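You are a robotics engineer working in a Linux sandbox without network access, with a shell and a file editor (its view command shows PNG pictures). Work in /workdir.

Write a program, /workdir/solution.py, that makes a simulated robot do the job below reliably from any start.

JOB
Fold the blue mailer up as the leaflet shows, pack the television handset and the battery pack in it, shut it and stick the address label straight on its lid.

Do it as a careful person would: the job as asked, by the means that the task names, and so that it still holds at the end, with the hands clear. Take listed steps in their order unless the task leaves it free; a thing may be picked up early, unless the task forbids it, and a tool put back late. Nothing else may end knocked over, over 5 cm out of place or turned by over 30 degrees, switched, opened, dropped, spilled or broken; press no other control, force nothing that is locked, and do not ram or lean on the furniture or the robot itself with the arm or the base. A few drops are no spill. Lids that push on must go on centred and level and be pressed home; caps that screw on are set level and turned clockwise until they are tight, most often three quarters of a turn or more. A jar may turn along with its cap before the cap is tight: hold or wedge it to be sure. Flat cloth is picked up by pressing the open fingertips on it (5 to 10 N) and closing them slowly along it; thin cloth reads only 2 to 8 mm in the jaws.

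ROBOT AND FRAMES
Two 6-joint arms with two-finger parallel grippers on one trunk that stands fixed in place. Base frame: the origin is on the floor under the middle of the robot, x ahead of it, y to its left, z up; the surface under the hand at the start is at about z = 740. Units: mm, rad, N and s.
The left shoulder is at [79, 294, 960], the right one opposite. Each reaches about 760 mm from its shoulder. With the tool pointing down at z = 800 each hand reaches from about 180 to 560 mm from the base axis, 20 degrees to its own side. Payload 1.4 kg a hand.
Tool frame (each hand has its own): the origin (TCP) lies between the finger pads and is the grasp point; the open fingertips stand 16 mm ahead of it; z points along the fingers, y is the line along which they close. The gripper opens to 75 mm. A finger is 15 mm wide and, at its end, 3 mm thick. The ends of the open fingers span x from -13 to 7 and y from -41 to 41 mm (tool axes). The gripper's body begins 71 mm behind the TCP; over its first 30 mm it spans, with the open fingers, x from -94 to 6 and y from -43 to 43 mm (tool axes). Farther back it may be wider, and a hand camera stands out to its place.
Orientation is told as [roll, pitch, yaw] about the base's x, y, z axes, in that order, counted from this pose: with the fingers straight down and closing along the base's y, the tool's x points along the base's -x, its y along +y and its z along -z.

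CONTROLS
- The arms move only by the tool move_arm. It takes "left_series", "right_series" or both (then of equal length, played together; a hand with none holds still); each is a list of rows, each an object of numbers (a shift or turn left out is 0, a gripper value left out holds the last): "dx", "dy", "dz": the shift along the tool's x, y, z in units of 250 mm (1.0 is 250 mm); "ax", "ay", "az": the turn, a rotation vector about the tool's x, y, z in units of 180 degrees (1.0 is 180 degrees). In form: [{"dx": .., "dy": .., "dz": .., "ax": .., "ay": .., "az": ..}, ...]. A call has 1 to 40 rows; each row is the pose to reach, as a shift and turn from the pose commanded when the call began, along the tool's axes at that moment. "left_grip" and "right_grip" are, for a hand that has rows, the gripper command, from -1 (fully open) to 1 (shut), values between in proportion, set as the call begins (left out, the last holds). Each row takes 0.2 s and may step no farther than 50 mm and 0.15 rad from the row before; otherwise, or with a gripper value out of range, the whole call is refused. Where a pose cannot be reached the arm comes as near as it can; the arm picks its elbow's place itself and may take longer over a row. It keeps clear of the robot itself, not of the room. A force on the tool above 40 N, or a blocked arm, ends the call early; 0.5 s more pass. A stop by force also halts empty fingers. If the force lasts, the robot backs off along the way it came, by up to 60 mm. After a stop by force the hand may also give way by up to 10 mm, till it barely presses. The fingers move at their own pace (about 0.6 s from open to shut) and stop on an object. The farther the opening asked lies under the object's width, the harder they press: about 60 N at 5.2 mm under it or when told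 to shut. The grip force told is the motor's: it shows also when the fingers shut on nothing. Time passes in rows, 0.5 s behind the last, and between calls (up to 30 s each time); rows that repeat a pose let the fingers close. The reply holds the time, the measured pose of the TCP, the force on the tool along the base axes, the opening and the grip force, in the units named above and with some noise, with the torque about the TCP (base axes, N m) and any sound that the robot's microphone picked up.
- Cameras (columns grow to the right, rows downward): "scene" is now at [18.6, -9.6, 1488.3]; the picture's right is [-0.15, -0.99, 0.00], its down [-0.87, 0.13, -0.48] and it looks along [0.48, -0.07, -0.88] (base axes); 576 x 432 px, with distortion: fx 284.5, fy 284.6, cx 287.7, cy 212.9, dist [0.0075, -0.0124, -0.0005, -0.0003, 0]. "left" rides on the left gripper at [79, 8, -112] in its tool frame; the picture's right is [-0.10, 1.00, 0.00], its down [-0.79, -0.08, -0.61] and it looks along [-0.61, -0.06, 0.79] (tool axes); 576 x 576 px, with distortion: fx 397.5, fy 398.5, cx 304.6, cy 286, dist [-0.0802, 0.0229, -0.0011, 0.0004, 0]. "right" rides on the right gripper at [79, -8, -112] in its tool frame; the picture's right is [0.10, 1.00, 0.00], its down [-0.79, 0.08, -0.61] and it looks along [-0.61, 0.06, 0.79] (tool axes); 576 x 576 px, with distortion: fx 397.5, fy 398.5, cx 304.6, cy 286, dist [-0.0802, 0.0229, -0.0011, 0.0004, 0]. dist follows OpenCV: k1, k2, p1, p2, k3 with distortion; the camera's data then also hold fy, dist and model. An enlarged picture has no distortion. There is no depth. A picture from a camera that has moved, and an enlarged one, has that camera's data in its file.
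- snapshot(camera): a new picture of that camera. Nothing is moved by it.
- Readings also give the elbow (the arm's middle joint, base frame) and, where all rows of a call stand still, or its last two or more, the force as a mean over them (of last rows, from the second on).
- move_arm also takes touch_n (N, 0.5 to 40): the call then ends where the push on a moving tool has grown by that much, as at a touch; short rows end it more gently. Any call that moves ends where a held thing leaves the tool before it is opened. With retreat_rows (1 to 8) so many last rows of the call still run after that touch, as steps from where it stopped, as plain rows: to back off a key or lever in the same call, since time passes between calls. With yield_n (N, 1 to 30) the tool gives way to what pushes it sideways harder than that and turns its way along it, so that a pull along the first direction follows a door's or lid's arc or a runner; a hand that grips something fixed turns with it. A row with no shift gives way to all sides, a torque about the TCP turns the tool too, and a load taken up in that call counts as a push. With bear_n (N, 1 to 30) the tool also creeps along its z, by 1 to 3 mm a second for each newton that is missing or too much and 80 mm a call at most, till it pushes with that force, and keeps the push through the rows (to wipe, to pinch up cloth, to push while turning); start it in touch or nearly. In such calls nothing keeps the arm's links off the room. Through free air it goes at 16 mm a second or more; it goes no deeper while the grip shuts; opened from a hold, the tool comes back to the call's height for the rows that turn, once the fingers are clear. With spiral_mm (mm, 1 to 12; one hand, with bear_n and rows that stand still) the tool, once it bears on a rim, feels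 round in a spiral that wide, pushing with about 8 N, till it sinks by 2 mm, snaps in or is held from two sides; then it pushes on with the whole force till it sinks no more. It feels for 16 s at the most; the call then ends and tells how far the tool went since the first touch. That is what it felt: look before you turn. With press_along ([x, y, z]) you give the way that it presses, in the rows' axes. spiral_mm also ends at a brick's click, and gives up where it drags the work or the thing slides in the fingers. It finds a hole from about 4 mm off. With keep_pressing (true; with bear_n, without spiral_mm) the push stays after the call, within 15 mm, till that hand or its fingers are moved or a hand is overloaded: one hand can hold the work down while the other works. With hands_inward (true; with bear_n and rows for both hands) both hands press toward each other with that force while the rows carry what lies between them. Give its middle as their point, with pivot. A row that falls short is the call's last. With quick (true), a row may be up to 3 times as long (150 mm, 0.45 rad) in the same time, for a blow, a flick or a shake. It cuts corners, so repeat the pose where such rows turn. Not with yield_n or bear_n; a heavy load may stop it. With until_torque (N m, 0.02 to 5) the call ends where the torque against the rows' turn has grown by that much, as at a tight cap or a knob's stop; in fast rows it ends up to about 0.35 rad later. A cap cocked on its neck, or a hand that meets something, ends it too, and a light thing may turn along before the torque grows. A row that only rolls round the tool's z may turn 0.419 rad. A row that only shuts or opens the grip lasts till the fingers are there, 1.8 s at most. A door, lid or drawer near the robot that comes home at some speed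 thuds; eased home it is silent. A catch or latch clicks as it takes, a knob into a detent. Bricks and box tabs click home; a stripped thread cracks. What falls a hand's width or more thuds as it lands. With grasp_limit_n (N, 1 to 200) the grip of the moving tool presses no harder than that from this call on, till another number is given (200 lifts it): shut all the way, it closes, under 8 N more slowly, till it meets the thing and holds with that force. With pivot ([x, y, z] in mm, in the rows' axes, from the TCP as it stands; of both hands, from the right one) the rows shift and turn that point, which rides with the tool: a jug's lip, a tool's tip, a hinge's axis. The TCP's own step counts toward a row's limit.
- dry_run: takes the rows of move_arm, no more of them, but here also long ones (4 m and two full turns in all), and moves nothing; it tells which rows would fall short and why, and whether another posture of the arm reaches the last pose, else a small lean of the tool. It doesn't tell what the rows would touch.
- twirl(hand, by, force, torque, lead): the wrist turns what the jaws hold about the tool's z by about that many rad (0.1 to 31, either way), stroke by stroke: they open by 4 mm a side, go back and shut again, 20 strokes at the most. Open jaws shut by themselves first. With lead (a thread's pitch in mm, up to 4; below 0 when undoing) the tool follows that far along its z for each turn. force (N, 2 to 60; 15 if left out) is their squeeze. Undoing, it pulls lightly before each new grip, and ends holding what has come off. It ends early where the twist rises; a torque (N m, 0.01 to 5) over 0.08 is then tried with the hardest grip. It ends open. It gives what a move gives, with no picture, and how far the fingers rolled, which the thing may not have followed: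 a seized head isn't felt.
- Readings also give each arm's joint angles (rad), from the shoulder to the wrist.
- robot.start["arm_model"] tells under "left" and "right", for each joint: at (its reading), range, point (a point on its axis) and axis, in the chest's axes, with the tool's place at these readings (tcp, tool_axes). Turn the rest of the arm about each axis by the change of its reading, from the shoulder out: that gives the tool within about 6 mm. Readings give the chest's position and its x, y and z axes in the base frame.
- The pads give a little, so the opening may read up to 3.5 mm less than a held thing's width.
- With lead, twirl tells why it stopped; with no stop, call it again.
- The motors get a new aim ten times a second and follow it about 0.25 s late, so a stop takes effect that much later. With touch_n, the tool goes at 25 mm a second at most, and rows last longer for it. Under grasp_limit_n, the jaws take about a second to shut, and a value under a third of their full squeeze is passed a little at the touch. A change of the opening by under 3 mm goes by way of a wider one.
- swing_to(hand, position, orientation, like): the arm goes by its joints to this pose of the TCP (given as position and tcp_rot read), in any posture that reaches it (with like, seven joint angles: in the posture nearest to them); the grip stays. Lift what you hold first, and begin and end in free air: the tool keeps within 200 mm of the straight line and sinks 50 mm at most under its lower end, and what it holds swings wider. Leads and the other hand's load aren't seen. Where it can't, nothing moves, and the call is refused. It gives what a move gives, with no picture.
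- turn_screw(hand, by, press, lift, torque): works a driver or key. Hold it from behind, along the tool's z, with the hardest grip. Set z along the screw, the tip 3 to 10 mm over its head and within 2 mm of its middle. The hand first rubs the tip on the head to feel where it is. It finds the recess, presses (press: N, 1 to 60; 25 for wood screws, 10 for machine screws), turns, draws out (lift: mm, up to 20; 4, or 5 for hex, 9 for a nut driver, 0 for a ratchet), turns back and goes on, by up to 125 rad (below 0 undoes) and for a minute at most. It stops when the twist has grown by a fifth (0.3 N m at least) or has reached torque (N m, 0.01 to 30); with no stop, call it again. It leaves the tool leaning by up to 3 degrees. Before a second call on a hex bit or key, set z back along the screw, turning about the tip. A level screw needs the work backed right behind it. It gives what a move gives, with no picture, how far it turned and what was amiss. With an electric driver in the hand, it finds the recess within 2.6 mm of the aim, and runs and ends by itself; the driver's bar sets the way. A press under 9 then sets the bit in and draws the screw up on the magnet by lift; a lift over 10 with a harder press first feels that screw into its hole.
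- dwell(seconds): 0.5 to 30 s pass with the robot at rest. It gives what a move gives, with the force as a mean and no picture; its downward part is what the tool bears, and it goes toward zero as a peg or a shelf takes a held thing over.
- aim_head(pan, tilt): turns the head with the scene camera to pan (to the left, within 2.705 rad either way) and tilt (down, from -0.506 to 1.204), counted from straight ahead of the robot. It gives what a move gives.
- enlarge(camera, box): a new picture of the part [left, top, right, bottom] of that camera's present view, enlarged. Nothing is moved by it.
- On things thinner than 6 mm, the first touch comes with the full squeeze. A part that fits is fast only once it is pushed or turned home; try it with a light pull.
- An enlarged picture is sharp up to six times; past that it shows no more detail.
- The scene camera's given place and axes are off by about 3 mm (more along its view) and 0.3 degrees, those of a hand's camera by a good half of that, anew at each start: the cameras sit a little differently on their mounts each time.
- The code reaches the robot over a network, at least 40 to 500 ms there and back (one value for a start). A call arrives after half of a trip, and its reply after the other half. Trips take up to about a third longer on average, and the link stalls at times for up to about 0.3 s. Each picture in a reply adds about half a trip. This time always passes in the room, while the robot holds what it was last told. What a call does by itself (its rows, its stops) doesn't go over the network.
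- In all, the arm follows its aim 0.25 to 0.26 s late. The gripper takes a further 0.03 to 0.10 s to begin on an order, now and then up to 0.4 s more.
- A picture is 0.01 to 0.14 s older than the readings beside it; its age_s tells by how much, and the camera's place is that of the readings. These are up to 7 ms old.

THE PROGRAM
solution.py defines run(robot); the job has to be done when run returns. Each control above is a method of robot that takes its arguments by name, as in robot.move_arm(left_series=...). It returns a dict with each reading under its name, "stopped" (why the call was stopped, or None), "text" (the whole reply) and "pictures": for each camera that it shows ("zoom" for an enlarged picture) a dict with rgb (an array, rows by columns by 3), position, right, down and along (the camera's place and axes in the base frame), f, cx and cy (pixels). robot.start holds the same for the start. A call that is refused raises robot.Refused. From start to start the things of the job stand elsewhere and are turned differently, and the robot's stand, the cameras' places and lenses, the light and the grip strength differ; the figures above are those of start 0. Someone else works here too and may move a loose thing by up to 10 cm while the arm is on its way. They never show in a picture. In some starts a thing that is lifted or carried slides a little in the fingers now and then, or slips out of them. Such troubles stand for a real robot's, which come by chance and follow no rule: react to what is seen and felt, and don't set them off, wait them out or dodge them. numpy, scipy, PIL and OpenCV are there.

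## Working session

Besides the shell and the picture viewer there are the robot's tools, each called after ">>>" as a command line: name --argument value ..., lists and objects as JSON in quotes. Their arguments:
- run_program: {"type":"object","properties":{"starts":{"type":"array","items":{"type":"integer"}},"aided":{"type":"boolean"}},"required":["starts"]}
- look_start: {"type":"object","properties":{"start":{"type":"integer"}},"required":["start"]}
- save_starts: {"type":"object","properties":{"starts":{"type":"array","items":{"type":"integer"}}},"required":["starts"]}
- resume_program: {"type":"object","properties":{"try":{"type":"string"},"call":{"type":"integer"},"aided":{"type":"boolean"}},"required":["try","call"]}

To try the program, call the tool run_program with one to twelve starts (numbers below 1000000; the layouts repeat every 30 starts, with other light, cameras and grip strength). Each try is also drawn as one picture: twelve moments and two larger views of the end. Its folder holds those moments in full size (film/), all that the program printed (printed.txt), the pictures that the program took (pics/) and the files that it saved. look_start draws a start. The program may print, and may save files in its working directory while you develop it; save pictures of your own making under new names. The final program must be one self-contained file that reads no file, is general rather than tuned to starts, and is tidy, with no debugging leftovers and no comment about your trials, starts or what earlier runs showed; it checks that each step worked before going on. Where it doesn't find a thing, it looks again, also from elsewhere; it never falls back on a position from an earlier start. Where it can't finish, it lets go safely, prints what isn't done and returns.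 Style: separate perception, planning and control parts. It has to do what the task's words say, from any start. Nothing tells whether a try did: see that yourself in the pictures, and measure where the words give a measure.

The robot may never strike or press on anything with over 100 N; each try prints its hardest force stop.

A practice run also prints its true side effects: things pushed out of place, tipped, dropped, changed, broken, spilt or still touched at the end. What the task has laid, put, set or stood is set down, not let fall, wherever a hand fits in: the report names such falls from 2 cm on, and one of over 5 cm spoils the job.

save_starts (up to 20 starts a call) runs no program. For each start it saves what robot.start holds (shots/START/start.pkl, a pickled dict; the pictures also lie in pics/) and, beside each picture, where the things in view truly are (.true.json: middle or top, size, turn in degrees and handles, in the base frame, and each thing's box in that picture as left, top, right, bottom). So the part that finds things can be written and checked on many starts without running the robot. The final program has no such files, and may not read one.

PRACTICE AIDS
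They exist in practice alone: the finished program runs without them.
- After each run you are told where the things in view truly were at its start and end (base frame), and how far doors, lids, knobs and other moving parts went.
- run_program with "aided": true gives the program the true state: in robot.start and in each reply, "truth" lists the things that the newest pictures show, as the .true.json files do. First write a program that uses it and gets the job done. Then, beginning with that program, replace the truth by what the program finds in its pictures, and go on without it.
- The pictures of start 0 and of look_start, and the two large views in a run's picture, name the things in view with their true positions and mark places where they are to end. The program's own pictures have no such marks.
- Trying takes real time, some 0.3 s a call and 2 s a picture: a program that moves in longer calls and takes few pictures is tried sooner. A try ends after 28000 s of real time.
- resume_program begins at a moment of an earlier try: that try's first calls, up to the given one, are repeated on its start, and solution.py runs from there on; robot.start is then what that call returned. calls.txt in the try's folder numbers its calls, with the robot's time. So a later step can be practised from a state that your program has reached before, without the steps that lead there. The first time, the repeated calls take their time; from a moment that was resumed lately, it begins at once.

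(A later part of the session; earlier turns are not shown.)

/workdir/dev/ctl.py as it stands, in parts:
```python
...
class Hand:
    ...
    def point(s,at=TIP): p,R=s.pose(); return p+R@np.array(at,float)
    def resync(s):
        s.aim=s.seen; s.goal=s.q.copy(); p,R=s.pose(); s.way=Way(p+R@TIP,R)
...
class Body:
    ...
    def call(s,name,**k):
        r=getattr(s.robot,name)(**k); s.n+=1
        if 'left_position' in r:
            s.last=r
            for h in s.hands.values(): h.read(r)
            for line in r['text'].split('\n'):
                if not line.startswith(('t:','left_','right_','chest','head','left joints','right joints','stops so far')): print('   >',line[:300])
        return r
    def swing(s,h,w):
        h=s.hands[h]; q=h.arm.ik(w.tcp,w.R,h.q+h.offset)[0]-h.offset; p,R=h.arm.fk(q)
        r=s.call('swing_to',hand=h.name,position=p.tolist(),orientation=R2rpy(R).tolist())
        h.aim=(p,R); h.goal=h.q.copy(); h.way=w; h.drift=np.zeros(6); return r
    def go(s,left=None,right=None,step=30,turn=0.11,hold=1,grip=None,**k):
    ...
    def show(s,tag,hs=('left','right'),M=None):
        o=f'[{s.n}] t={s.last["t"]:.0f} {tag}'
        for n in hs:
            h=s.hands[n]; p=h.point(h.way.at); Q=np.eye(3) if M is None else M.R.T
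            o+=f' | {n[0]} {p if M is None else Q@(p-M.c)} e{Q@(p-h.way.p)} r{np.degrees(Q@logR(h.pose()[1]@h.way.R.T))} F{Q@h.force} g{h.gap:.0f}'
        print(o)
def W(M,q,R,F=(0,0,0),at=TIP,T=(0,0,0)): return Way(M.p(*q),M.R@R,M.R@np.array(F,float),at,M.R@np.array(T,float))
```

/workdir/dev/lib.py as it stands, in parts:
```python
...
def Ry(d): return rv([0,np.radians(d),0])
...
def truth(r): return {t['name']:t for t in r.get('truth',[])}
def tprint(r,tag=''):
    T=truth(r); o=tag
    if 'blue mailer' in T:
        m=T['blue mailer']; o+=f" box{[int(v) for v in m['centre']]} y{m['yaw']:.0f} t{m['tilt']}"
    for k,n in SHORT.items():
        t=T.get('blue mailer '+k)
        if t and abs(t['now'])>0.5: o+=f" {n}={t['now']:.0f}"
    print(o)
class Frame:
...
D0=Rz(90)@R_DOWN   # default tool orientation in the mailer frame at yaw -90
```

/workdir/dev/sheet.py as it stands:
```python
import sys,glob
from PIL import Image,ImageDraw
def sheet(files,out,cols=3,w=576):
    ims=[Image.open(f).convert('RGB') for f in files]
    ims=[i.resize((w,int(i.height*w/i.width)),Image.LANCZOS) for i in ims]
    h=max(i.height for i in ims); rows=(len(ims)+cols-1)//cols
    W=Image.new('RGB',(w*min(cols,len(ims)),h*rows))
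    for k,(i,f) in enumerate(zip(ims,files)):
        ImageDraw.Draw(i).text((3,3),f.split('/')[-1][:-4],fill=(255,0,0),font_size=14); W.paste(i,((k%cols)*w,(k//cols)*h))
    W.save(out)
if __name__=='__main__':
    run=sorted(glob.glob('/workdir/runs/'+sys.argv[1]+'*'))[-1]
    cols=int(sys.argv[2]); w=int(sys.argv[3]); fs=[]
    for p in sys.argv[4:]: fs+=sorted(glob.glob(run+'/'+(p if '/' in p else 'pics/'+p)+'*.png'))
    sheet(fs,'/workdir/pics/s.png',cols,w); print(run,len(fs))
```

>>> run_program --starts '[7]' --aided true

```text
start 7: the program ran to its end; ended at 41 s after 28 calls; force stops 0; side effects: order is still touched; picture: runs/013_start7/film.png
truly, at the start (base frame, mm): blue mailer middle [387.0, -64.0, 741.0], turned -100.0 degrees; television handset middle [358.0, 300.0, 749.0], turned 136.0 degrees; blue mailer inside top [391.0, -65.0, 743.0], turned -100.0 degrees; battery pack middle [279.0, 124.0, 748.0], turned 176.0 degrees; address label middle [358.0, -464.0, 815.0], turned -115.0 degrees; blue mailer right front ear middle [285.0, -167.0, 741.0], turned to -0.0 degrees (shut 90.0, open 0.0); blue mailer right outer wall middle [365.0, -191.0, 741.0], turned to -0.0 degrees (shut 90.0, open 0.0); blue mailer front wall middle [304.0, -50.0, 741.0], turned to 0.0 degrees (shut 90.0, open 0.0); blue mailer right wall top middle [359.0, -225.0, 741.0], turned to 0.0 degrees (shut 90.0, open 0.0); blue mailer right inner wall middle [353.0, -257.0, 741.0], turned to 0.0 degrees (shut 90.0, open 0.0); blue mailer right back ear middle [448.0, -196.0, 741.0], turned to 0.0 degrees (shut 90.0, open 0.0); blue mailer left front ear middle [326.0, 67.0, 741.0], turned to -0.0 degrees (shut 90.0, open 0.0); blue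 mailer back wall middle [470.0, -79.0, 741.0], turned to -0.0 degrees (shut 90.0, open 0.0); blue mailer left outer wall middle [409.0, 63.0, 741.0], turned to -0.0 degrees (shut 90.0, open 0.0); blue mailer left wall top middle [415.0, 96.0, 741.0], turned to 0.0 degrees (shut 90.0, open 0.0); blue mailer left inner wall middle [421.0, 129.0, 741.0], turned to 0.0 degrees (shut 90.0, open 0.0)
truly, at the end (base frame, mm): blue mailer middle [387.0, -63.0, 741.0], turned -100.0 degrees; television handset middle [358.0, 300.0, 749.0], turned 136.0 degrees; blue mailer inside top [391.0, -64.0, 743.0], turned -100.0 degrees; battery pack middle [279.0, 124.0, 748.0], turned 176.0 degrees; address label middle [358.0, -464.0, 815.0], turned -115.0 degrees; blue mailer right outer wall middle [367.0, -178.0, 766.0], turned to 53.9 degrees (shut 90.0, open 0.0); blue mailer right wall top middle [364.0, -197.0, 794.0], turned to 14.3 degrees (shut 90.0, open 0.0); blue mailer right inner wall middle [362.0, -207.0, 826.0], turned to 3.9 degrees (shut 90.0, open 0.0); blue mailer front wall middle [304.0, -49.0, 742.0], turned to 0.1 degrees (shut 90.0, open 0.0); blue mailer right back ear middle [449.0, -195.0, 742.0], turned to 0.0 degrees (shut 90.0, open 0.0); blue mailer back wall middle [471.0, -78.0, 742.0], turned to 0.0 degrees (shut 90.0, open 0.0); blue mailer right front ear middle [285.0, -166.0, 742.0], turned to 0.0 degrees (shut 90.0, open 0.0); blue mailer left outer wall middle [409.0, 64.0, 742.0], turned to 0.2 degrees (shut 90.0, open 0.0); blue mailer left front ear middle [326.0, 68.0, 742.0], turned to 0.0 degrees (shut 90.0, open 0.0); blue mailer left back ear middle [490.0, 39.0, 742.0], turned to 0.0 degrees (shut 90.0, open 0.0); blue mailer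 left wall top middle [415.0, 97.0, 742.0], turned to -0.0 degrees (shut 90.0, open 0.0)
truly, parts that move: blue mailer right front ear turns from 90 (shut) to 0 (open) degrees: -0 at the start, -0 to -0 on the way, 0 at the end; blue mailer right outer wall turns from 90 (shut) to 0 (open) degrees: -0 at the start, -0 to 108.9 on the way, 53.9 at the end; blue mailer front wall turns from 90 (shut) to 0 (open) degrees: 0 at the start, 0 to 0.1 on the way, 0.1 at the end; blue mailer right wall top turns from 90 (shut) to 0 (open) degrees: 0 at the start, 0 to 33.4 on the way, 14.3 at the end; blue mailer right inner wall turns from 90 (shut) to 0 (open) degrees: 0 at the start, 0 to 14.8 on the way, 3.9 at the end; blue mailer right back ear turns from 90 (shut) to 0 (open) degrees: 0 at the start, 0 to 0 on the way, 0 at the end; blue mailer left front ear turns from 90 (shut) to 0 (open) degrees: -0 at the start, -0 to -0 on the way, 0 at the end; blue mailer back wall turns from 90 (shut) to 0 (open) degrees: -0 at the start, -0 to -0 on the way, 0 at the end
[4] t=6 press | l [-16.1  -3.9  -4.9] e[-6.1 -3.9 -5.9] r[-0.2  1.2 -0. ] F[-2.  -2.4 19.7] g0 | r [249.8  -2.2 118.1] e[-0.2 -2.2 -1.9] r[-0.4  0.2 -0. ] F[-0.2 -0.2  1.6] g0
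[6] t=10 push | l [-16.1  -3.9  -4.9] e[-6.1 -3.9 -5.9] r[-0.3  1.2 -0. ] F[-0.5 -2.5 19.7] g0 | r [226.4  -2.2  -1.1] e[-1.1 -2.2 -1.1] r[-0.5  0.1 -0. ] F[ 7.2 -4.4  2.4] g0
lift F[ 2.6 -2.4  1.7][209.5  -2.6  50.5] box[387, -64, 741] y-100 t0 Ro=7 Rt=24 Ri=15
under F[ 3.4 -0.3  2.2][174.4  -1.3  32.4] box[387, -64, 741] y-100 t0 Ro=14 Rt=33 Ri=14
45 F[ 3.3  2.5 -1.2][136.5  -2.   32.8] box[387, -63, 741] y-100 t0 Ro=46 Rt=15 Ri=4
rel F[ 1.5 -4.1  4.1][150.2  -1.8   6.5] box[387, -63, 741] y-100 t0 Ro=21 Rt=32 Ri=13
70 F[ 1.8  2.4 -2.6][118.1  -1.6  44.3] box[387, -63, 741] y-100 t0 Ro=68 Rt=14 Ri=4
rel F[ 2.2 -3.7  4.1][148.6  -0.6   8.9] box[387, -63, 741] y-100 t0 Ro=23 Rt=30 Ri=12
90 F[ 2.4  2.  -2.7][100.6  -1.6  49.4] box[387, -63, 741] y-100 t0 Ro=90 Rt=14 Ri=4
rel F[ 1.4 -4.   3.4][149.5  -1.    9.2] box[387, -63, 741] y-100 t0 Ro=24 Rt=29 Ri=12
110 F[1.7 0.4 1.7][83.8 -2.8 47. ] box[387, -63, 741] y-100 t0 Ro=109 Rt=14 Ri=4
rel F[-0.5 -2.1  0.3][148.1   0.4   5.4] box[387, -63, 741] y-100 t0 Ro=54 Rt=14 Ri=4
rel 8s F[-1.5 -1.7  1.4][148.2   1.    5.4] box[387, -63, 741] y-100 t0 Ro=54 Rt=14 Ri=4
82.15693354606628
```

```bash
cd /workdir; ls runs/013_start7 runs/013_start7/film runs/013_start7/pics | head -80; python3 dev/sheet.py 013 4 400 'film/*'
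```

```text
runs/013_start7:
calls.txt
film
film.png
pics
printed.txt
solution.py

runs/013_start7/film:
00_0s.png
01_6s.png
02_6s.png
03_12s.png
04_18s.png
05_18s.png
06_25s.png
07_25s.png
08_30s.png
09_41s.png
10_41s.png
11_41s.png

runs/013_start7/pics:
000_left.json
000_left.png
000_right.json
000_right.png
000_scene.json
000_scene.png
010_right.json
010_right.png
012_right.json
012_right.png
014_right.json
014_right.png
017_right.json
017_right.png
019_right.json
019_right.png
021_right.json
021_right.png
024_right.json
024_right.png
026_right.json
026_right.png
029_right.json
029_right.png
031_right.json
031_right.png
034_right.json
034_right.png
/workdir/runs/013_start7 12
```

View /workdir/pics/s.png

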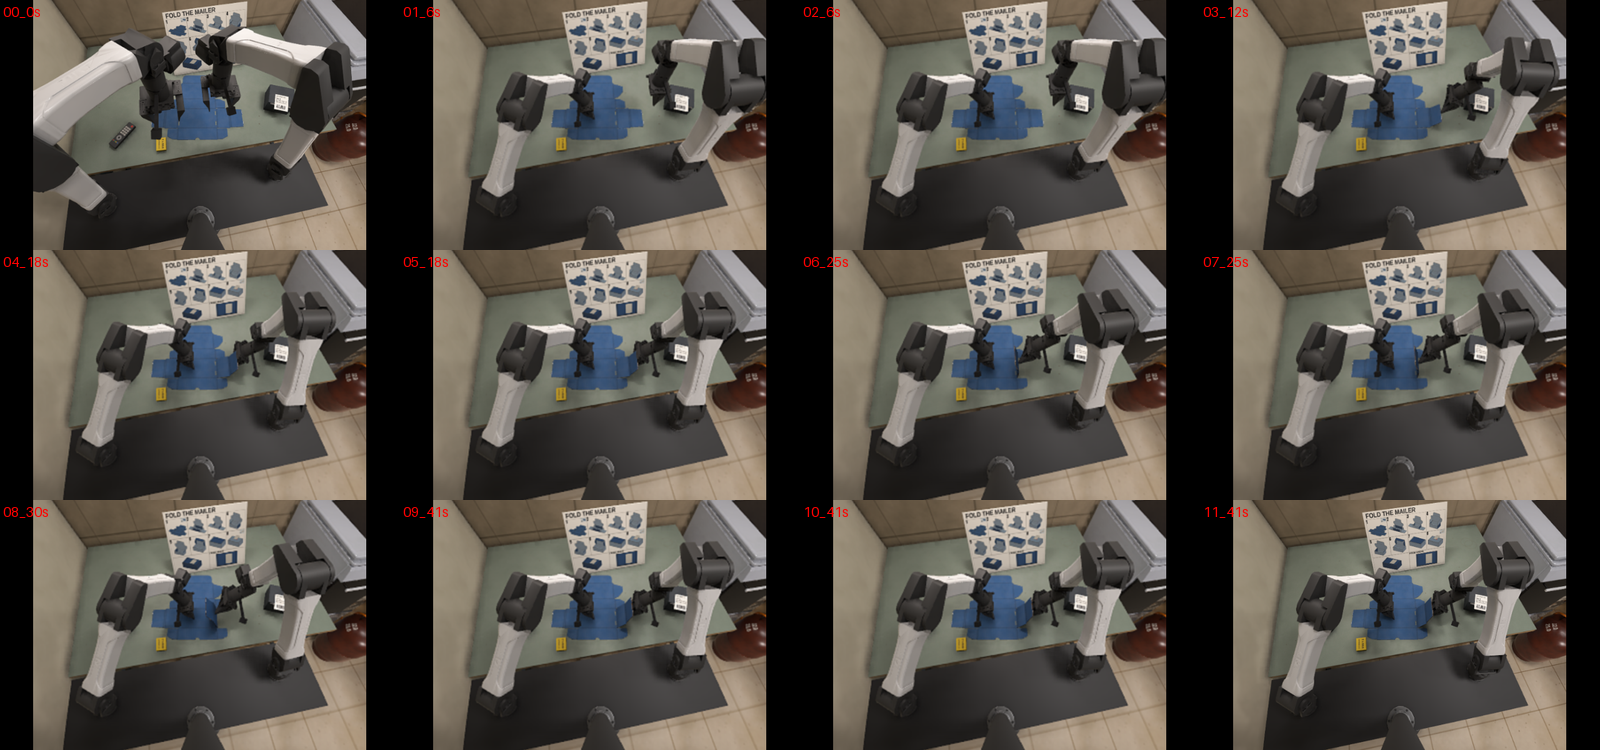

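```bash
cd /workdir; cat runs/013_start7/calls.txt | cut -c1-120; cat > dev/e9.py <<'E'
def run(robot):
    st=pickle.load(open('/workdir/shots/7/start.pkl','rb')); print(list(robot.start.keys()))
    s0=dict(robot.start); s0['arm_model']=st['arm_model']
    b=Body(robot,s0); M=Frame([387,-63.5],-100)
    b.right.offset=np.radians([-0.39,0.54,-0.61,1.64,0.94,5.43]); b.left.offset=np.radians([1.61,-0.31,1.52,-4.2,2.5,0.26])
    def look(tag,cam='right'):
        r=b.call('snapshot',camera=cam); tprint(r,tag+' F'+str(M.R.T@b.right.force)+str(M.R.T@(b.right.point()-M.c))); return truth(r)
    RL=Ry(25).T@D0
    b.left.resync(); b.right.resync()
    b.call('move_arm',left_series=[{'dz':-0.15},{'dz':-0.3}])
    b.swing('left',W(M,(0,85,70),RL)); b.swing('right',W(M,(170,0,40),Ry(45)@D0))
    H=lambda F:W(M,(20,80,1),RL,F)
    b.go(left=[W(M,(20,80,15),RL),H((0,0,0)),H((0,0,-18))],step=12); b.show('press',M=M)
    P=lambda u,w,F=(0,0,0),t=0:W(M,(u,0,w),Ry(t)@D0,F)
    def A(a,r,T=0,t=45):
        c,s=np.cos(np.radians(a)),np.sin(np.radians(a)); return P(98+r*c+3*s,r*s-3*c+(3 if a>150 else 0),(-T*s,0,T*c),t)
    look('start')
    for top,wait in((110,15),(130,0),(150,0),(178,0),(178,10)):
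        b.go(right=[A(a,50,2) for a in range(40,top+1,10)]+[A(top,50,3)],step=15); look(f'{top}')
        if wait: b.call('dwell',seconds=wait); look('held')
        b.go(right=[A(a,50) for a in range(top,69,-15)]+[P(150,50,t=45),P(175,45,t=45)],step=25); look('rel')
    b.call('dwell',seconds=15); look('rel 15s')
    print(time.time()-b.t0)
E
cat dev/lib.py dev/kin.py dev/ctl.py dev/e9.py > solution.py
```

```text
1 1.2 s swing_to
2 2.4 s swing_to
3 3.8 s move_arm
4 5.8 s move_arm
5 8.3 s move_arm
6 9.7 s move_arm
7 12.3 s move_arm
8 12.3 s snapshot
9 14.2 s move_arm
10 14.3 s snapshot
11 15.9 s move_arm
12 16.0 s snapshot
13 17.6 s move_arm
14 17.6 s snapshot
15 19.8 s move_arm
16 19.9 s snapshot
17 21.9 s move_arm
18 21.9 s snapshot
19 24.6 s move_arm
20 24.6 s snapshot
21 26.8 s move_arm
22 26.9 s snapshot
23 29.9 s move_arm
24 30.0 s snapshot
25 32.4 s move_arm
26 32.5 s snapshot
27 41.1 s dwell
28 41.1 s snapshot
```

>>> resume_program --try "013_start7" --call 27 --aided true

```text
start 7: the program ran to its end; ended at 123 s after 31 calls; force stops 0; side effects: order back is still touched; picture: runs/014_start7/film.png
truly, at the start (base frame, mm): blue mailer middle [387.0, -64.0, 741.0], turned -100.0 degrees; television handset middle [358.0, 300.0, 749.0], turned 136.0 degrees; blue mailer inside top [391.0, -65.0, 743.0], turned -100.0 degrees; battery pack middle [279.0, 124.0, 748.0], turned 176.0 degrees; address label middle [358.0, -464.0, 815.0], turned -115.0 degrees; blue mailer right front ear middle [285.0, -167.0, 741.0], turned to -0.0 degrees (shut 90.0, open 0.0); blue mailer right outer wall middle [365.0, -191.0, 741.0], turned to -0.0 degrees (shut 90.0, open 0.0); blue mailer front wall middle [304.0, -50.0,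 741.0], turned to 0.0 degrees (shut 90.0, open 0.0); blue mailer right wall top middle [359.0, -225.0, 741.0], turned to 0.0 degrees (shut 90.0, open 0.0); blue mailer right inner wall middle [353.0, -257.0, 741.0], turned to 0.0 degrees (shut 90.0, open 0.0); blue mailer right back ear middle [448.0, -196.0, 741.0], turned to 0.0 degrees (shut 90.0, open 0.0); blue mailer left front ear middle [326.0, 67.0, 741.0], turned to -0.0 degrees (shut 90.0, open 0.0); blue mailer back wall middle [470.0, -79.0, 741.0], turned to -0.0 degrees (shut 90.0, open 0.0); blue mailer left outer wall middle [409.0, 63.0, 741.0], turned to -0.0 degrees (shut 90.0, open 0.0); blue mailer left wall top middle [415.0, 96.0, 741.0], turned to 0.0 degrees (shut 90.0, open 0.0); blue mailer left inner wall middle [421.0, 129.0, 741.0], turned to 0.0 degrees (shut 90.0, open 0.0)
truly, at the end (base frame, mm): blue mailer middle [378.0, -35.0, 742.0], turned -102.0 degrees; television handset middle [358.0, 300.0, 749.0], turned 136.0 degrees; blue mailer inside top [382.0, -35.0, 743.0], turned -102.0 degrees; battery pack middle [270.0, 135.0, 748.0], turned -176.0 degrees; address label middle [358.0, -464.0, 815.0], turned -115.0 degrees; blue mailer back wall middle [461.0, -52.0, 741.0], turned to 0.0 degrees (shut 90.0, open 0.0); blue mailer right inner wall middle [338.0, -227.0, 742.0], turned to -0.1 degrees (shut 90.0, open 0.0); blue mailer right wall top middle [344.0, -194.0, 742.0], turned to -0.2 degrees (shut 90.0, open 0.0); blue mailer right back ear middle [435.0, -168.0, 742.0], turned to 0.1 degrees (shut 90.0, open 0.0); blue mailer lid middle [542.0, -69.0, 741.0], turned to 0.0 degrees (shut 90.0, open 0.0); blue mailer right outer wall middle [351.0, -161.0, 742.0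], turned to 0.1 degrees (shut 90.0, open 0.0); blue mailer right lid wing middle [520.0, -176.0, 742.0], turned to 0.1 degrees (shut 90.0, open 0.0); blue mailer left back ear middle [484.0, 65.0, 742.0], turned to 0.0 degrees (shut 90.0, open 0.0); blue mailer right front ear middle [272.0, -134.0, 742.0], turned to 0.0 degrees (shut 90.0, open 0.0); blue mailer front wall middle [295.0, -17.0, 742.0], turned to 0.1 degrees (shut 90.0, open 0.0); blue mailer left lid wing middle [565.0, 38.0, 742.0], turned to 0.0 degrees (shut 90.0, open 0.0)
truly, parts that move: blue mailer right front ear turns from 90 (shut) to 0 (open) degrees: -0 at the start, -0 to -0 on the way, 0 at the end; blue mailer right outer wall turns from 90 (shut) to 0 (open) degrees: -0 at the start, -0 to 0.2 on the way, 0.1 at the end; blue mailer front wall turns from 90 (shut) to 0 (open) degrees: 0 at the start, 0 to 0.1 on the way, 0.1 at the end; blue mailer right wall top turns from 90 (shut) to 0 (open) degrees: 0 at the start, -0.2 to 0 on the way, -0.2 at the end; blue mailer right inner wall turns from 90 (shut) to 0 (open) degrees: 0 at the start, -0.1 to 0 on the way, -0.1 at the end; blue mailer right back ear turns from 90 (shut) to 0 (open) degrees: 0 at the start, 0 to 0.1 on the way, 0.1 at the end; blue mailer left front ear turns from 90 (shut) to 0 (open) degrees: -0 at the start, -0 to 0.1 on the way, 0.1 at the end; blue mailer back wall turns from 90 (shut) to 0 (open) degrees: -0 at the start, -0 to -0 on the way, 0 at the end
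['stopped', 'text', 't', 'left_position', 'left_tcp_rot', 'left_wrist_force', 'left_mean force', 'left_torque', 'left_finger_gap', 'left_grasp_force', 'left_joint angles', 'left_elbow', 'right_position', 'right_tcp_rot', 'right_wrist_force', 'right_mean force', 'right_torque', 'right_finger_gap', 'right_grasp_force', 'right_joint angles', 'right_elbow', 'chest position', 'chest axes', 'head pan, tilt', 'truth', 'pictures', 'arm_model']
LIMIT left [469. -82. 799.] 16.2 [32.6 74.5 29.8 68.6 64.4 26.4]
LIMIT left [467.3 -85.8 788. ] 15.4 [33.  75.7 29.8 67.3 64.6 26.8]
LIMIT left [465.7 -89.6 777. ] 14.9 [33.4 76.9 29.8 66.  64.8 27.2]
LIMIT left [464.  -93.3 766. ] 14.5 [33.8 78.1 29.8 64.6 65.  27.7]
LIMIT left [462.3 -97.1 755. ] 14.2 [34.2 79.3 29.8 63.2 65.3 28.1]
LIMIT left [462.3 -97.1 748. ] 14.0 [34.2 80.  29.8 62.5 65.3 28.1]
LIMIT left [462.3 -97.1 741. ] 13.7 [34.2 80.8 29.8 61.7 65.3 28.1]
LIMIT left [462.3 -97.1 741. ] 13.7 [34.2 82.5 30.6 62.  67.5 27.6]
LIMIT left [462.3 -97.1 741. ] 13.7 [34.2 84.1 31.5 62.2 69.8 27.1]
LIMIT left [462.3 -97.1 741. ] 13.7 [34.2 85.8 32.3 62.4 72.  26.6]
LIMIT left [462.3 -97.1 741. ] 13.7 [34.2 87.5 33.1 62.6 74.3 26.1]
[4] t=48 press | l [ 7.  58.8 -5.6] e[-13.  -21.2  -6.6] r[-0.8  1.4  0.2] F[-1.6 -2.2 20.1] g0 | r [168.3  -4.2  35.7] e[-1.7 -4.2 -4.3] r[-1.  -0.1 -0.1] F[-0.1 -0.3 -1.7] g0
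start F[-0.1 -0.3 -1.7][168.3  -4.2  35.7] box[378, -35, 741] y-102 t0
110 F[ 0.8 -0.1  1.5][79.  -3.5 49.2] box[378, -35, 742] y-102 t0
held F[ 0.  -0.8  2.3][78.8 -4.5 48.4] box[378, -35, 742] y-102 t0
rel F[-0.5 -2.6  2.4][173.8   0.2  45. ] box[378, -35, 742] y-102 t0
130 F[ 1.6 -1.1  1.5][67.7 -7.9 35.5] box[378, -35, 742] y-102 t0
rel F[-1.  -3.3  1.2][174.    0.6  44.8] box[378, -35, 742] y-102 t0
150 F[ 1.1 -1.7  0.7][57.3 -4.3 20.3] box[378, -35, 742] y-102 t0
rel F[-0.4 -1.2  0.8][174.4   1.3  43.9] box[378, -35, 742] y-102 t0
178 F[ 2.4 -1.6  3.5][52.9 -1.4  2.6] box[378, -35, 741] y-102 t0
rel F[-2.4 -2.1  1.4][174.5   0.4  45.3] box[378, -35, 742] y-102 t0
178 F[ 1.4 -2.   4. ][53.9 -0.6  2.9] box[378, -35, 742] y-102 t0
held F[ 2.9 -1.4  4.7][53.7 -0.5  2.8] box[378, -35, 741] y-102 t0
rel F[-2.4 -2.  -0.3][175.3   0.7  44.9] box[378, -35, 742] y-102 t0
rel 15s F[-0.1 -2.1  1. ][175.6   1.5  45. ] box[378, -35, 742] y-102 t0
132.56111097335815
```

```bash
cd /workdir; cat runs/014_start7/calls.txt | head -34 | tr '\n' ';'; ls runs/014_start7 runs/014_start7/pics | head -30; python3 dev/sheet.py 014 4 400 'film/*'
```

```text
1 1.2 s swing_to;2 2.4 s swing_to;3 3.8 s move_arm;4 5.8 s move_arm;5 8.1 s move_arm;6 9.5 s move_arm;7 12.1 s move_arm;8 12.1 s snapshot;9 14.1 s move_arm;10 14.1 s snapshot;11 15.7 s move_arm;12 15.8 s snapshot;13 17.4 s move_arm;14 17.4 s snapshot;15 19.6 s move_arm;16 19.7 s snapshot;17 21.7 s move_arm;18 21.8 s snapshot;19 24.4 s move_arm;20 24.4 s snapshot;21 26.6 s move_arm;22 26.6 s snapshot;23 29.7 s move_arm;24 29.7 s snapshot;25 32.2 s move_arm;26 32.2 s snapshot;27 40.8 s dwell;28 41.9 s move_arm;29 43.2 s swing_to;30 44.0 s swing_to;31 47.6 s move_arm;32 47.7 s snapshot;33 50.8 s move_arm;34 50.8 s snapshot;runs/014_start7:
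calls.txt
film
film.png
pics
printed.txt
solution.py

runs/014_start7/pics:
040_right.json
040_right.png
042_right.json
042_right.png
045_right.json
045_right.png
047_right.json
047_right.png
050_right.json
050_right.png
052_right.json
052_right.png
055_right.json
055_right.png
057_right.json
057_right.png
060_right.json
060_right.png
062_right.json
062_right.png
065_right.json
/workdir/runs/014_start7 12
```

View /workdir/pics/s.png

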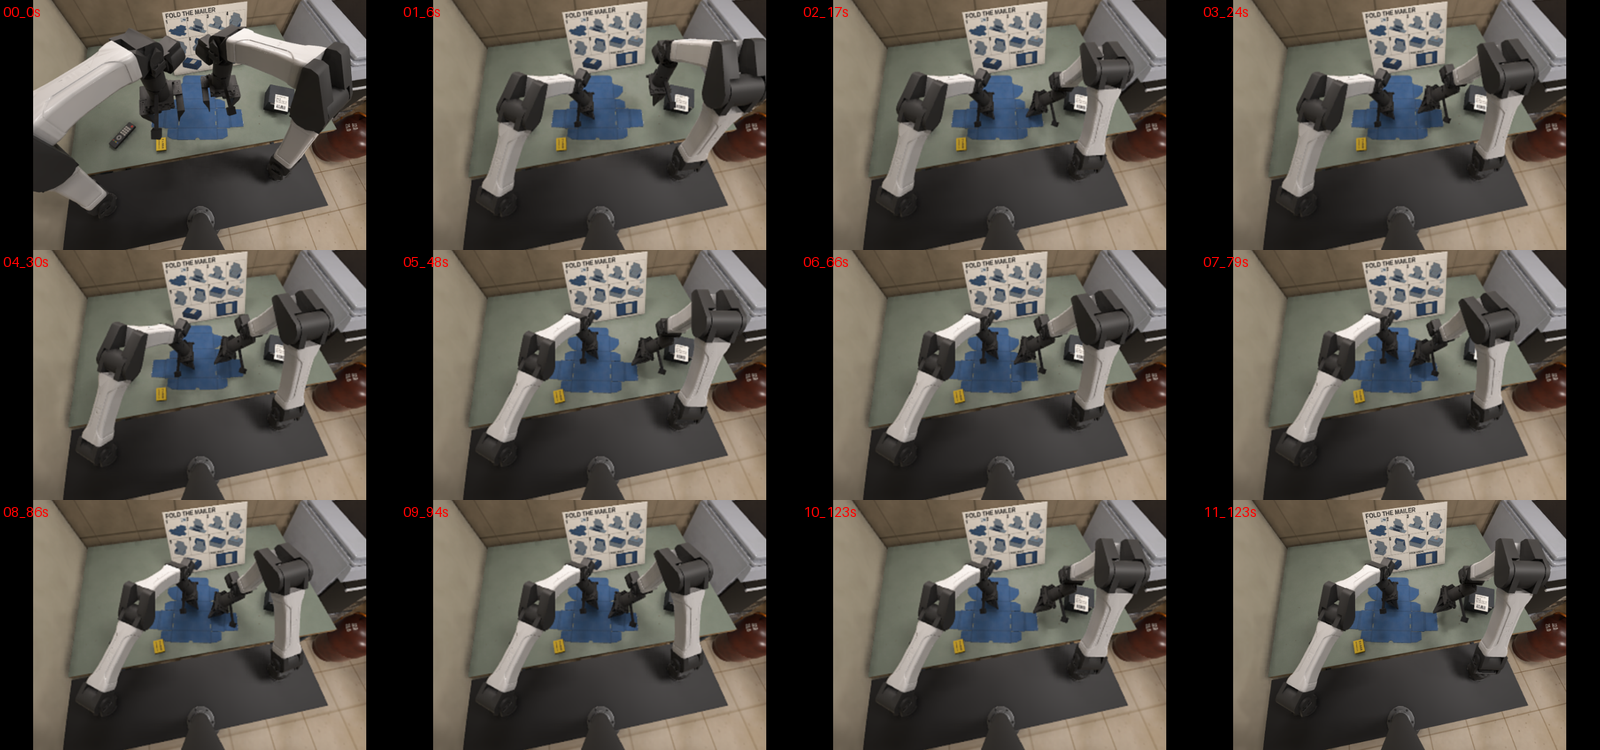

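```bash
cd /workdir; cat > dev/e10.py <<'E'
def run(robot):
    b=Body(robot); m=truth(robot.start)['blue mailer']; M=Frame(m['centre'],m['yaw'])
    b.right.offset=np.radians([-0.39,0.54,-0.61,1.64,0.94,5.43]); b.left.offset=np.radians([1.61,-0.31,1.52,-4.2,2.5,0.26])
    def look(tag,cam='right'):
        r=b.call('snapshot',camera=cam); T=truth(r)
        a=np.radians(np.cumsum([T.get('blue mailer right '+n,{'now':0})['now'] for n in('outer wall','wall top','inner wall')])); h=np.sin(a)@[61,6.7,58.5]
        tprint(r,tag+f' h={h:.1f} F'+str(M.R.T@b.right.force)+str(M.R.T@(b.right.point(b.right.way.at)-M.c))); return h
    RL=Ry(-20)@D0
    b.swing('right',W(M,(240,0,120),D0)); b.swing('left',W(M,(-60,0,100),RL))
    b.go(left=W(M,(-55,0,15),RL),grip={'left':1,'right':1})
    H=lambda F:W(M,(-55,0,1),RL,F)
    b.go(left=[H((0,0,0)),H((0,0,-22))],step=8); b.show('press',M=M)
    CL=(1,3,16); OP=(1,-37.5,16)
    def trial(name,at,t,g,down,push):
        P=lambda u,w,F=(0,0,0):W(M,(u,0,w),Ry(t)@D0,F,at)
        b.go(right=[P(231,25)],grip={'right':g},hold=0)
        b.go(right=[P(231,4),P(231,0,(0,0,-down)),P(227,0,(-push/2,0,-down)),P(224.5,0,(-push,0,-down)),P(224.5,0,(-push,0,-down))],step=12)
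        s=str(M.R.T@(b.right.point(at)-M.c))
        b.go(right=[P(224.5,0,(-push,0,0)),P(224,12,(-push,0,0))],step=6); look(f'{name} d{down} p{push} '+s)
        b.go(right=[P(224.5,2,(-2,0,0)),P(233,3)],step=15,hold=0)
    for down,push in((2,5),(5,7),(5,10)):
        trial('closed0',CL,0,1,down,push)
        trial('closed8',CL,8,1,down,push)
    for down,push in((2,5),(5,7),(5,10)):
        trial('open6',OP,6,-1,down,push)
        trial('open15',OP,15,-1,down,push)
    P=lambda u,w,F=(0,0,0),t=0:W(M,(u,0,w),Ry(t)@D0,F,OP)
    for k in range(3):
        b.go(right=[P(231,4,t=8),P(231,0,(0,0,-5),8),P(224.5,0,(-7,0,-5),8)],step=12)
        b.go(right=[P(224.5,0,(-7,0,0),8),P(224,12,(-7,0,0),10),P(221,25,(-6,0,1),20),P(216,35,(-5,0,1),30),P(210,45,(-4,0,1),35)],step=8)
        if look('lift')>25: break
        b.go(right=[P(235,40,t=8)])
    b.go(right=[P(230,20,t=20),P(260,30,t=20)],step=15); look('rel')
    P=lambda u,w,F=(0,0,0),t=0:W(M,(u,0,w),Ry(t)@D0,F)
    b.go(right=[P(240,25,t=35)],grip={'right':1})
    b.go(right=[P(235,2,t=40),P(210,3,t=45),P(190,20,t=45),P(160,25,t=45)],step=15); look('under')
    def A(a,r,T=0,t=45):
        c,s=np.cos(np.radians(a)),np.sin(np.radians(a)); return P(98+r*c+3*s,r*s-3*c+(3 if a>150 else 0),(-T*s,0,T*c),t)
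    for top,wait in((110,0),(110,15),(130,0),(150,0),(178,0),(178,10)):
        b.go(right=[A(a,50,2) for a in range(40,top+1,10)]+[A(top,50,3)],step=15); look(f'{top}')
        if wait: b.call('dwell',seconds=wait); look('held')
        b.go(right=[A(a,50) for a in range(top,69,-15)]+[P(150,50,t=45),P(175,55,t=45)],step=25); look('rel')
    b.call('dwell',seconds=15); look('rel 15s')
    print(time.time()-b.t0)
E
cat dev/lib.py dev/kin.py dev/ctl.py dev/e10.py > solution.py
```

```text
(no output)
```

>>> run_program --starts '[7]' --aided true

```text
start 7: the program ran to its end; ended at 181 s after 111 calls; force stops 1, the hardest at 40 N; side effects: order is still touched; picture: runs/015_start7/film.png
truly, at the start (base frame, mm): blue mailer middle [387.0, -64.0, 741.0], turned -100.0 degrees; television handset middle [358.0, 300.0, 749.0], turned 136.0 degrees; blue mailer inside top [391.0, -65.0, 743.0], turned -100.0 degrees; battery pack middle [279.0, 124.0, 748.0], turned 176.0 degrees; address label middle [358.0, -464.0, 815.0], turned -115.0 degrees; blue mailer right front ear middle [285.0, -167.0, 741.0], turned to -0.0 degrees (shut 90.0, open 0.0); blue mailer right outer wall middle [365.0, -191.0, 741.0], turned to -0.0 degrees (shut 90.0, open 0.0); blue mailer front wall middle [304.0, -50.0, 741.0], turned to 0.0 degrees (shut 90.0, open 0.0); blue mailer right wall top middle [359.0, -225.0, 741.0], turned to 0.0 degrees (shut 90.0, open 0.0); blue mailer right inner wall middle [353.0, -257.0, 741.0], turned to 0.0 degrees (shut 90.0, open 0.0); blue mailer right back ear middle [448.0, -196.0, 741.0], turned to 0.0 degrees (shut 90.0, open 0.0); blue mailer left front ear middle [326.0, 67.0, 741.0], turned to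 -0.0 degrees (shut 90.0, open 0.0); blue mailer back wall middle [470.0, -79.0, 741.0], turned to -0.0 degrees (shut 90.0, open 0.0); blue mailer left outer wall middle [409.0, 63.0, 741.0], turned to -0.0 degrees (shut 90.0, open 0.0); blue mailer left wall top middle [415.0, 96.0, 741.0], turned to 0.0 degrees (shut 90.0, open 0.0); blue mailer left inner wall middle [421.0, 129.0, 741.0], turned to 0.0 degrees (shut 90.0, open 0.0)
truly, at the end (base frame, mm): blue mailer middle [400.0, -27.0, 741.0], turned -98.0 degrees; television handset middle [358.0, 300.0, 749.0], turned 136.0 degrees; blue mailer inside top [404.0, -28.0, 743.0], turned -98.0 degrees; battery pack middle [278.0, 126.0, 748.0], turned 177.0 degrees; address label middle [358.0, -464.0, 815.0], turned -115.0 degrees; blue mailer right inner wall middle [371.0, -221.0, 743.0], turned to 1.0 degrees (shut 90.0, open 0.0); blue mailer front wall middle [317.0, -15.0, 742.0], turned to 0.1 degrees (shut 90.0, open 0.0); blue mailer right wall top middle [376.0, -189.0, 742.0], turned to 0.9 degrees (shut 90.0, open 0.0); blue mailer left outer wall middle [419.0, 100.0, 742.0], turned to 0.0 degrees (shut 90.0, open 0.0); blue mailer back wall middle [484.0, -40.0, 741.0], turned to -0.0 degrees (shut 90.0, open 0.0); blue mailer right outer wall middle [381.0, -155.0, 741.0], turned to -0.0 degrees (shut 90.0, open 0.0); blue mailer left front ear middle [335.0, 102.0, 742.0], turned to 0.1 degrees (shut 90.0, open 0.0); blue mailer left back ear middle [500.0, 78.0, 742.0], turned to 0.0 degrees (shut 90.0, open 0.0); blue mailer left wall top middle [424.0, 134.0, 742.0], turned to -0.0 degrees (shut 90.0, open 0.0); blue mailer right front ear middle [301.0, -133.0, 742.0], turned to -0.0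 degrees (shut 90.0, open 0.0); blue mailer right back ear middle [465.0, -157.0, 742.0], turned to 0.0 degrees (shut 90.0, open 0.0)
truly, parts that move: blue mailer right front ear turns from 90 (shut) to 0 (open) degrees: -0 at the start, -0 to -0 on the way, -0 at the end; blue mailer right outer wall turns from 90 (shut) to 0 (open) degrees: -0 at the start, -0 to 5.4 on the way, -0 at the end; blue mailer front wall turns from 90 (shut) to 0 (open) degrees: 0 at the start, 0 to 0.1 on the way, 0.1 at the end; blue mailer right wall top turns from 90 (shut) to 0 (open) degrees: 0 at the start, 0 to 3.8 on the way, 0.9 at the end; blue mailer right inner wall turns from 90 (shut) to 0 (open) degrees: 0 at the start, 0 to 3.4 on the way, 1 at the end; blue mailer right back ear turns from 90 (shut) to 0 (open) degrees: 0 at the start, 0 to 0 on the way, 0 at the end; blue mailer left front ear turns from 90 (shut) to 0 (open) degrees: -0 at the start, -0 to 0.1 on the way, 0.1 at the end; blue mailer back wall turns from 90 (shut) to 0 (open) degrees: -0 at the start, -0 to -0 on the way, -0 at the end
 Ro=4 Rt=4 Ri=3
closed8 d5 p10 [194.5   0.5   0.3] h=18.7 F[ 3.4 -0.6 -2.4][189.2   0.4  18.1] box[399, -31, 741] y-99 t0 Ro=5 Rt=3 Ri=3
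open6 d2 p5 [208.8   0.6  -0.8] h=1.7 F[ 0.4  0.7 -1.7][199.1   9.3  13.5] box[399, -31, 741] y-99 t0 Rt=1 Ri=1
open15 d2 p5 [201.1  -1.   -0.2] h=1.7 F[-1.   0.3 -1.8][197.8   3.3  14.6] box[399, -31, 741] y-99 t0 Rt=1 Ri=1
open6 d5 p7 [209.   -1.6  -0.7] h=1.7 F[ 0.3  0.2 -1.2][189.5   8.7  13.6] box[399, -31, 741] y-99 t0 Rt=1 Ri=1
open15 d5 p7 [223.9  -1.6  -0.7] h=1.6 F[-0.5  2.1 -0.8][187.7   6.2  17.5] box[399, -32, 741] y-99 t0 Rt=1 Ri=1
open6 d5 p10 [201.3  -0.3  -0.9] h=14.1 F[ 2.9 -0.5 -2.5][186.6   5.2  13.5] box[400, -29, 741] y-99 t0 Ro=4 Rt=2 Ri=2
open15 d5 p10 [185.9   1.9   0.1] h=2.3 F[ 1.  -0.4 -1.7][177.6   3.7  19.3] box[400, -26, 741] y-99 t0 Rt=1 Ri=1
lift h=2.3 F[-1.1  0.1 -1.8][191.6  -0.4  51.7] box[400, -26, 741] y-99 t0 Rt=1 Ri=1
lift h=2.3 F[-1.6 -1.9  0.3][191.5  -0.8  53. ] box[400, -27, 741] y-99 t0 Rt=1 Ri=1
lift h=2.3 F[ 0.2 -0.9 -2.2][191.5  -1.2  52.8] box[400, -27, 741] y-99 t0 Rt=1 Ri=1
rel h=2.1 F[-1.8  0.4 -1.2][258.2   1.5  29.5] box[400, -27, 741] y-98 t0 Rt=1 Ri=1
under h=2.1 F[ 1.5  2.2 -0.8][157.6  -2.5  23.5] box[400, -27, 741] y-98 t0 Rt=1 Ri=1
110 h=2.1 F[0.9 0.8 1.3][76.9 -2.2 49.1] box[400, -27, 741] y-98 t0 Rt=1 Ri=1
rel h=2.1 F[-0.6 -2.7  1. ][174.   -0.6  53.3] box[400, -27, 741] y-98 t0 Rt=1 Ri=1
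110 h=2.1 F[ 1.4 -1.1  1.9][76.2 -2.1 49.4] box[400, -27, 741] y-98 t0 Rt=1 Ri=1
held h=2.0 F[ 1.  -0.2  1. ][76.1 -3.3 48.6] box[400, -27, 741] y-98 t0 Rt=1 Ri=1
rel h=2.0 F[-1.6 -3.2  0.9][173.6  -0.2  52.8] box[400, -27, 741] y-98 t0 Rt=1 Ri=1
130 h=2.0 F[0.4 0.7 0.5][65.3 -3.9 36.2] box[400, -27, 741] y-98 t0 Rt=1 Ri=1
rel h=2.0 F[-0.9 -2.5  0.8][174.2   2.   55.8] box[400, -27, 741] y-98 t0 Rt=1 Ri=1
150 h=2.0 F[ 1.1 -1.7  1.1][55.3 -4.4 20.7] box[400, -27, 741] y-98 t0 Rt=1 Ri=1
rel h=2.0 F[-1.8 -1.5  1.4][173.5   1.4  53.9] box[400, -27, 741] y-98 t0 Rt=1 Ri=1
178 h=2.0 F[ 1.1 -2.3  4.5][50.2 -1.3  2.7] box[400, -27, 741] y-98 t0 Rt=1 Ri=1
rel h=2.0 F[-0.9 -2.8  0. ][173.5   0.5  51.8] box[400, -28, 741] y-98 t0 Rt=1 Ri=1
178 h=2.0 F[ 2.4 -3.4  4.6][49.6  0.4  2.6] box[400, -28, 741] y-98 t0 Rt=1 Ri=1
held h=2.0 F[ 1.4 -2.9  5. ][49.5  0.5  2.6] box[400, -27, 741] y-98 t0 Rt=1 Ri=1
rel h=2.0 F[-2.  -2.3  0.6][173.   -0.   52.6] box[400, -27, 741] y-98 t0 Rt=1 Ri=1
rel 15s h=2.0 F[-0.6 -2.7  1.4][173.4   0.9  52.5] box[400, -27, 741] y-98 t0 Rt=1 Ri=1
343.00719690322876
```

```bash
cd /workdir; cat runs/015_start7/printed.txt | cut -c1-200
```

```text
[4] t=6 press | l [-61.   -4.2  -5. ] e[-6.  -4.2 -6. ] r[-0.3  1.2 -0.2] F[-0.8  1.4 23.6] g0 | r [240.1  -2.7 117.3] e[ 0.1 -2.7 -2.7] r[-0.6  0.1  0.2] F[-0.  -0.5  0.7] g0
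closed0 d2 p5 [223.5  -3.4  -1. ] h=12.4 F[ 5.5 -1.4 -1.4][222.3  -2.7  12.4] box[387, -64, 741] y-100 t0 Ro=2 Rt=3 Ri=3
closed8 d2 p5 [223.4  -2.2  -0.5] h=16.3 F[ 5.9  0.2 -1.6][222.5  -1.7  13.1] box[387, -64, 741] y-100 t0 Ro=4 Rt=4 Ri=3
   > stopped in row 5 (right hand): the force on the tool passed its limit at 40 N (the readings are from after the stop); the commanded pose is now the measured one
closed0 d5 p7 [234.3  -3.3  -0.4] h=16.0 F[ 4.2 -0.1 -0.9][210.    1.9  12.6] box[391, -51, 741] y-99 t0 Ro=4 Rt=4 Ri=3
closed8 d5 p7 [224.4  -2.7  -0.4] h=14.3 F[ 3.2  0.6 -1.6][204.4  -0.6  14.6] box[393, -45, 741] y-99 t0 Ro=4 Rt=3 Ri=2
closed0 d5 p10 [203.9  -1.6  -0.9] h=17.0 F[ 3.9  1.3 -2. ][196.4   3.1  14.8] box[396, -38, 741] y-99 t0 Ro=4 Rt=4 Ri=3
closed8 d5 p10 [194.5   0.5   0.3] h=18.7 F[ 3.4 -0.6 -2.4][189.2   0.4  18.1] box[399, -31, 741] y-99 t0 Ro=5 Rt=3 Ri=3
open6 d2 p5 [208.8   0.6  -0.8] h=1.7 F[ 0.4  0.7 -1.7][199.1   9.3  13.5] box[399, -31, 741] y-99 t0 Rt=1 Ri=1
open15 d2 p5 [201.1  -1.   -0.2] h=1.7 F[-1.   0.3 -1.8][197.8   3.3  14.6] box[399, -31, 741] y-99 t0 Rt=1 Ri=1
open6 d5 p7 [209.   -1.6  -0.7] h=1.7 F[ 0.3  0.2 -1.2][189.5   8.7  13.6] box[399, -31, 741] y-99 t0 Rt=1 Ri=1
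open15 d5 p7 [223.9  -1.6  -0.7] h=1.6 F[-0.5  2.1 -0.8][187.7   6.2  17.5] box[399, -32, 741] y-99 t0 Rt=1 Ri=1
open6 d5 p10 [201.3  -0.3  -0.9] h=14.1 F[ 2.9 -0.5 -2.5][186.6   5.2  13.5] box[400, -29, 741] y-99 t0 Ro=4 Rt=2 Ri=2
open15 d5 p10 [185.9   1.9   0.1] h=2.3 F[ 1.  -0.4 -1.7][177.6   3.7  19.3] box[400, -26, 741] y-99 t0 Rt=1 Ri=1
lift h=2.3 F[-1.1  0.1 -1.8][191.6  -0.4  51.7] box[400, -26, 741] y-99 t0 Rt=1 Ri=1
lift h=2.3 F[-1.6 -1.9  0.3][191.5  -0.8  53. ] box[400, -27, 741] y-99 t0 Rt=1 Ri=1
lift h=2.3 F[ 0.2 -0.9 -2.2][191.5  -1.2  52.8] box[400, -27, 741] y-99 t0 Rt=1 Ri=1
rel h=2.1 F[-1.8  0.4 -1.2][258.2   1.5  29.5] box[400, -27, 741] y-98 t0 Rt=1 Ri=1
under h=2.1 F[ 1.5  2.2 -0.8][157.6  -2.5  23.5] box[400, -27, 741] y-98 t0 Rt=1 Ri=1
110 h=2.1 F[0.9 0.8 1.3][76.9 -2.2 49.1] box[400, -27, 741] y-98 t0 Rt=1 Ri=1
rel h=2.1 F[-0.6 -2.7  1. ][174.   -0.6  53.3] box[400, -27, 741] y-98 t0 Rt=1 Ri=1
110 h=2.1 F[ 1.4 -1.1  1.9][76.2 -2.1 49.4] box[400, -27, 741] y-98 t0 Rt=1 Ri=1
held h=2.0 F[ 1.  -0.2  1. ][76.1 -3.3 48.6] box[400, -27, 741] y-98 t0 Rt=1 Ri=1
rel h=2.0 F[-1.6 -3.2  0.9][173.6  -0.2  52.8] box[400, -27, 741] y-98 t0 Rt=1 Ri=1
130 h=2.0 F[0.4 0.7 0.5][65.3 -3.9 36.2] box[400, -27, 741] y-98 t0 Rt=1 Ri=1
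rel h=2.0 F[-0.9 -2.5  0.8][174.2   2.   55.8] box[400, -27, 741] y-98 t0 Rt=1 Ri=1
150 h=2.0 F[ 1.1 -1.7  1.1][55.3 -4.4 20.7] box[400, -27, 741] y-98 t0 Rt=1 Ri=1
rel h=2.0 F[-1.8 -1.5  1.4][173.5   1.4  53.9] box[400, -27, 741] y-98 t0 Rt=1 Ri=1
178 h=2.0 F[ 1.1 -2.3  4.5][50.2 -1.3  2.7] box[400, -27, 741] y-98 t0 Rt=1 Ri=1
rel h=2.0 F[-0.9 -2.8  0. ][173.5   0.5  51.8] box[400, -28, 741] y-98 t0 Rt=1 Ri=1
178 h=2.0 F[ 2.4 -3.4  4.6][49.6  0.4  2.6] box[400, -28, 741] y-98 t0 Rt=1 Ri=1
held h=2.0 F[ 1.4 -2.9  5. ][49.5  0.5  2.6] box[400, -27, 741] y-98 t0 Rt=1 Ri=1
rel h=2.0 F[-2.  -2.3  0.6][173.   -0.   52.6] box[400, -27, 741] y-98 t0 Rt=1 Ri=1
rel 15s h=2.0 F[-0.6 -2.7  1.4][173.4   0.9  52.5] box[400, -27, 741] y-98 t0 Rt=1 Ri=1
343.00719690322876
```

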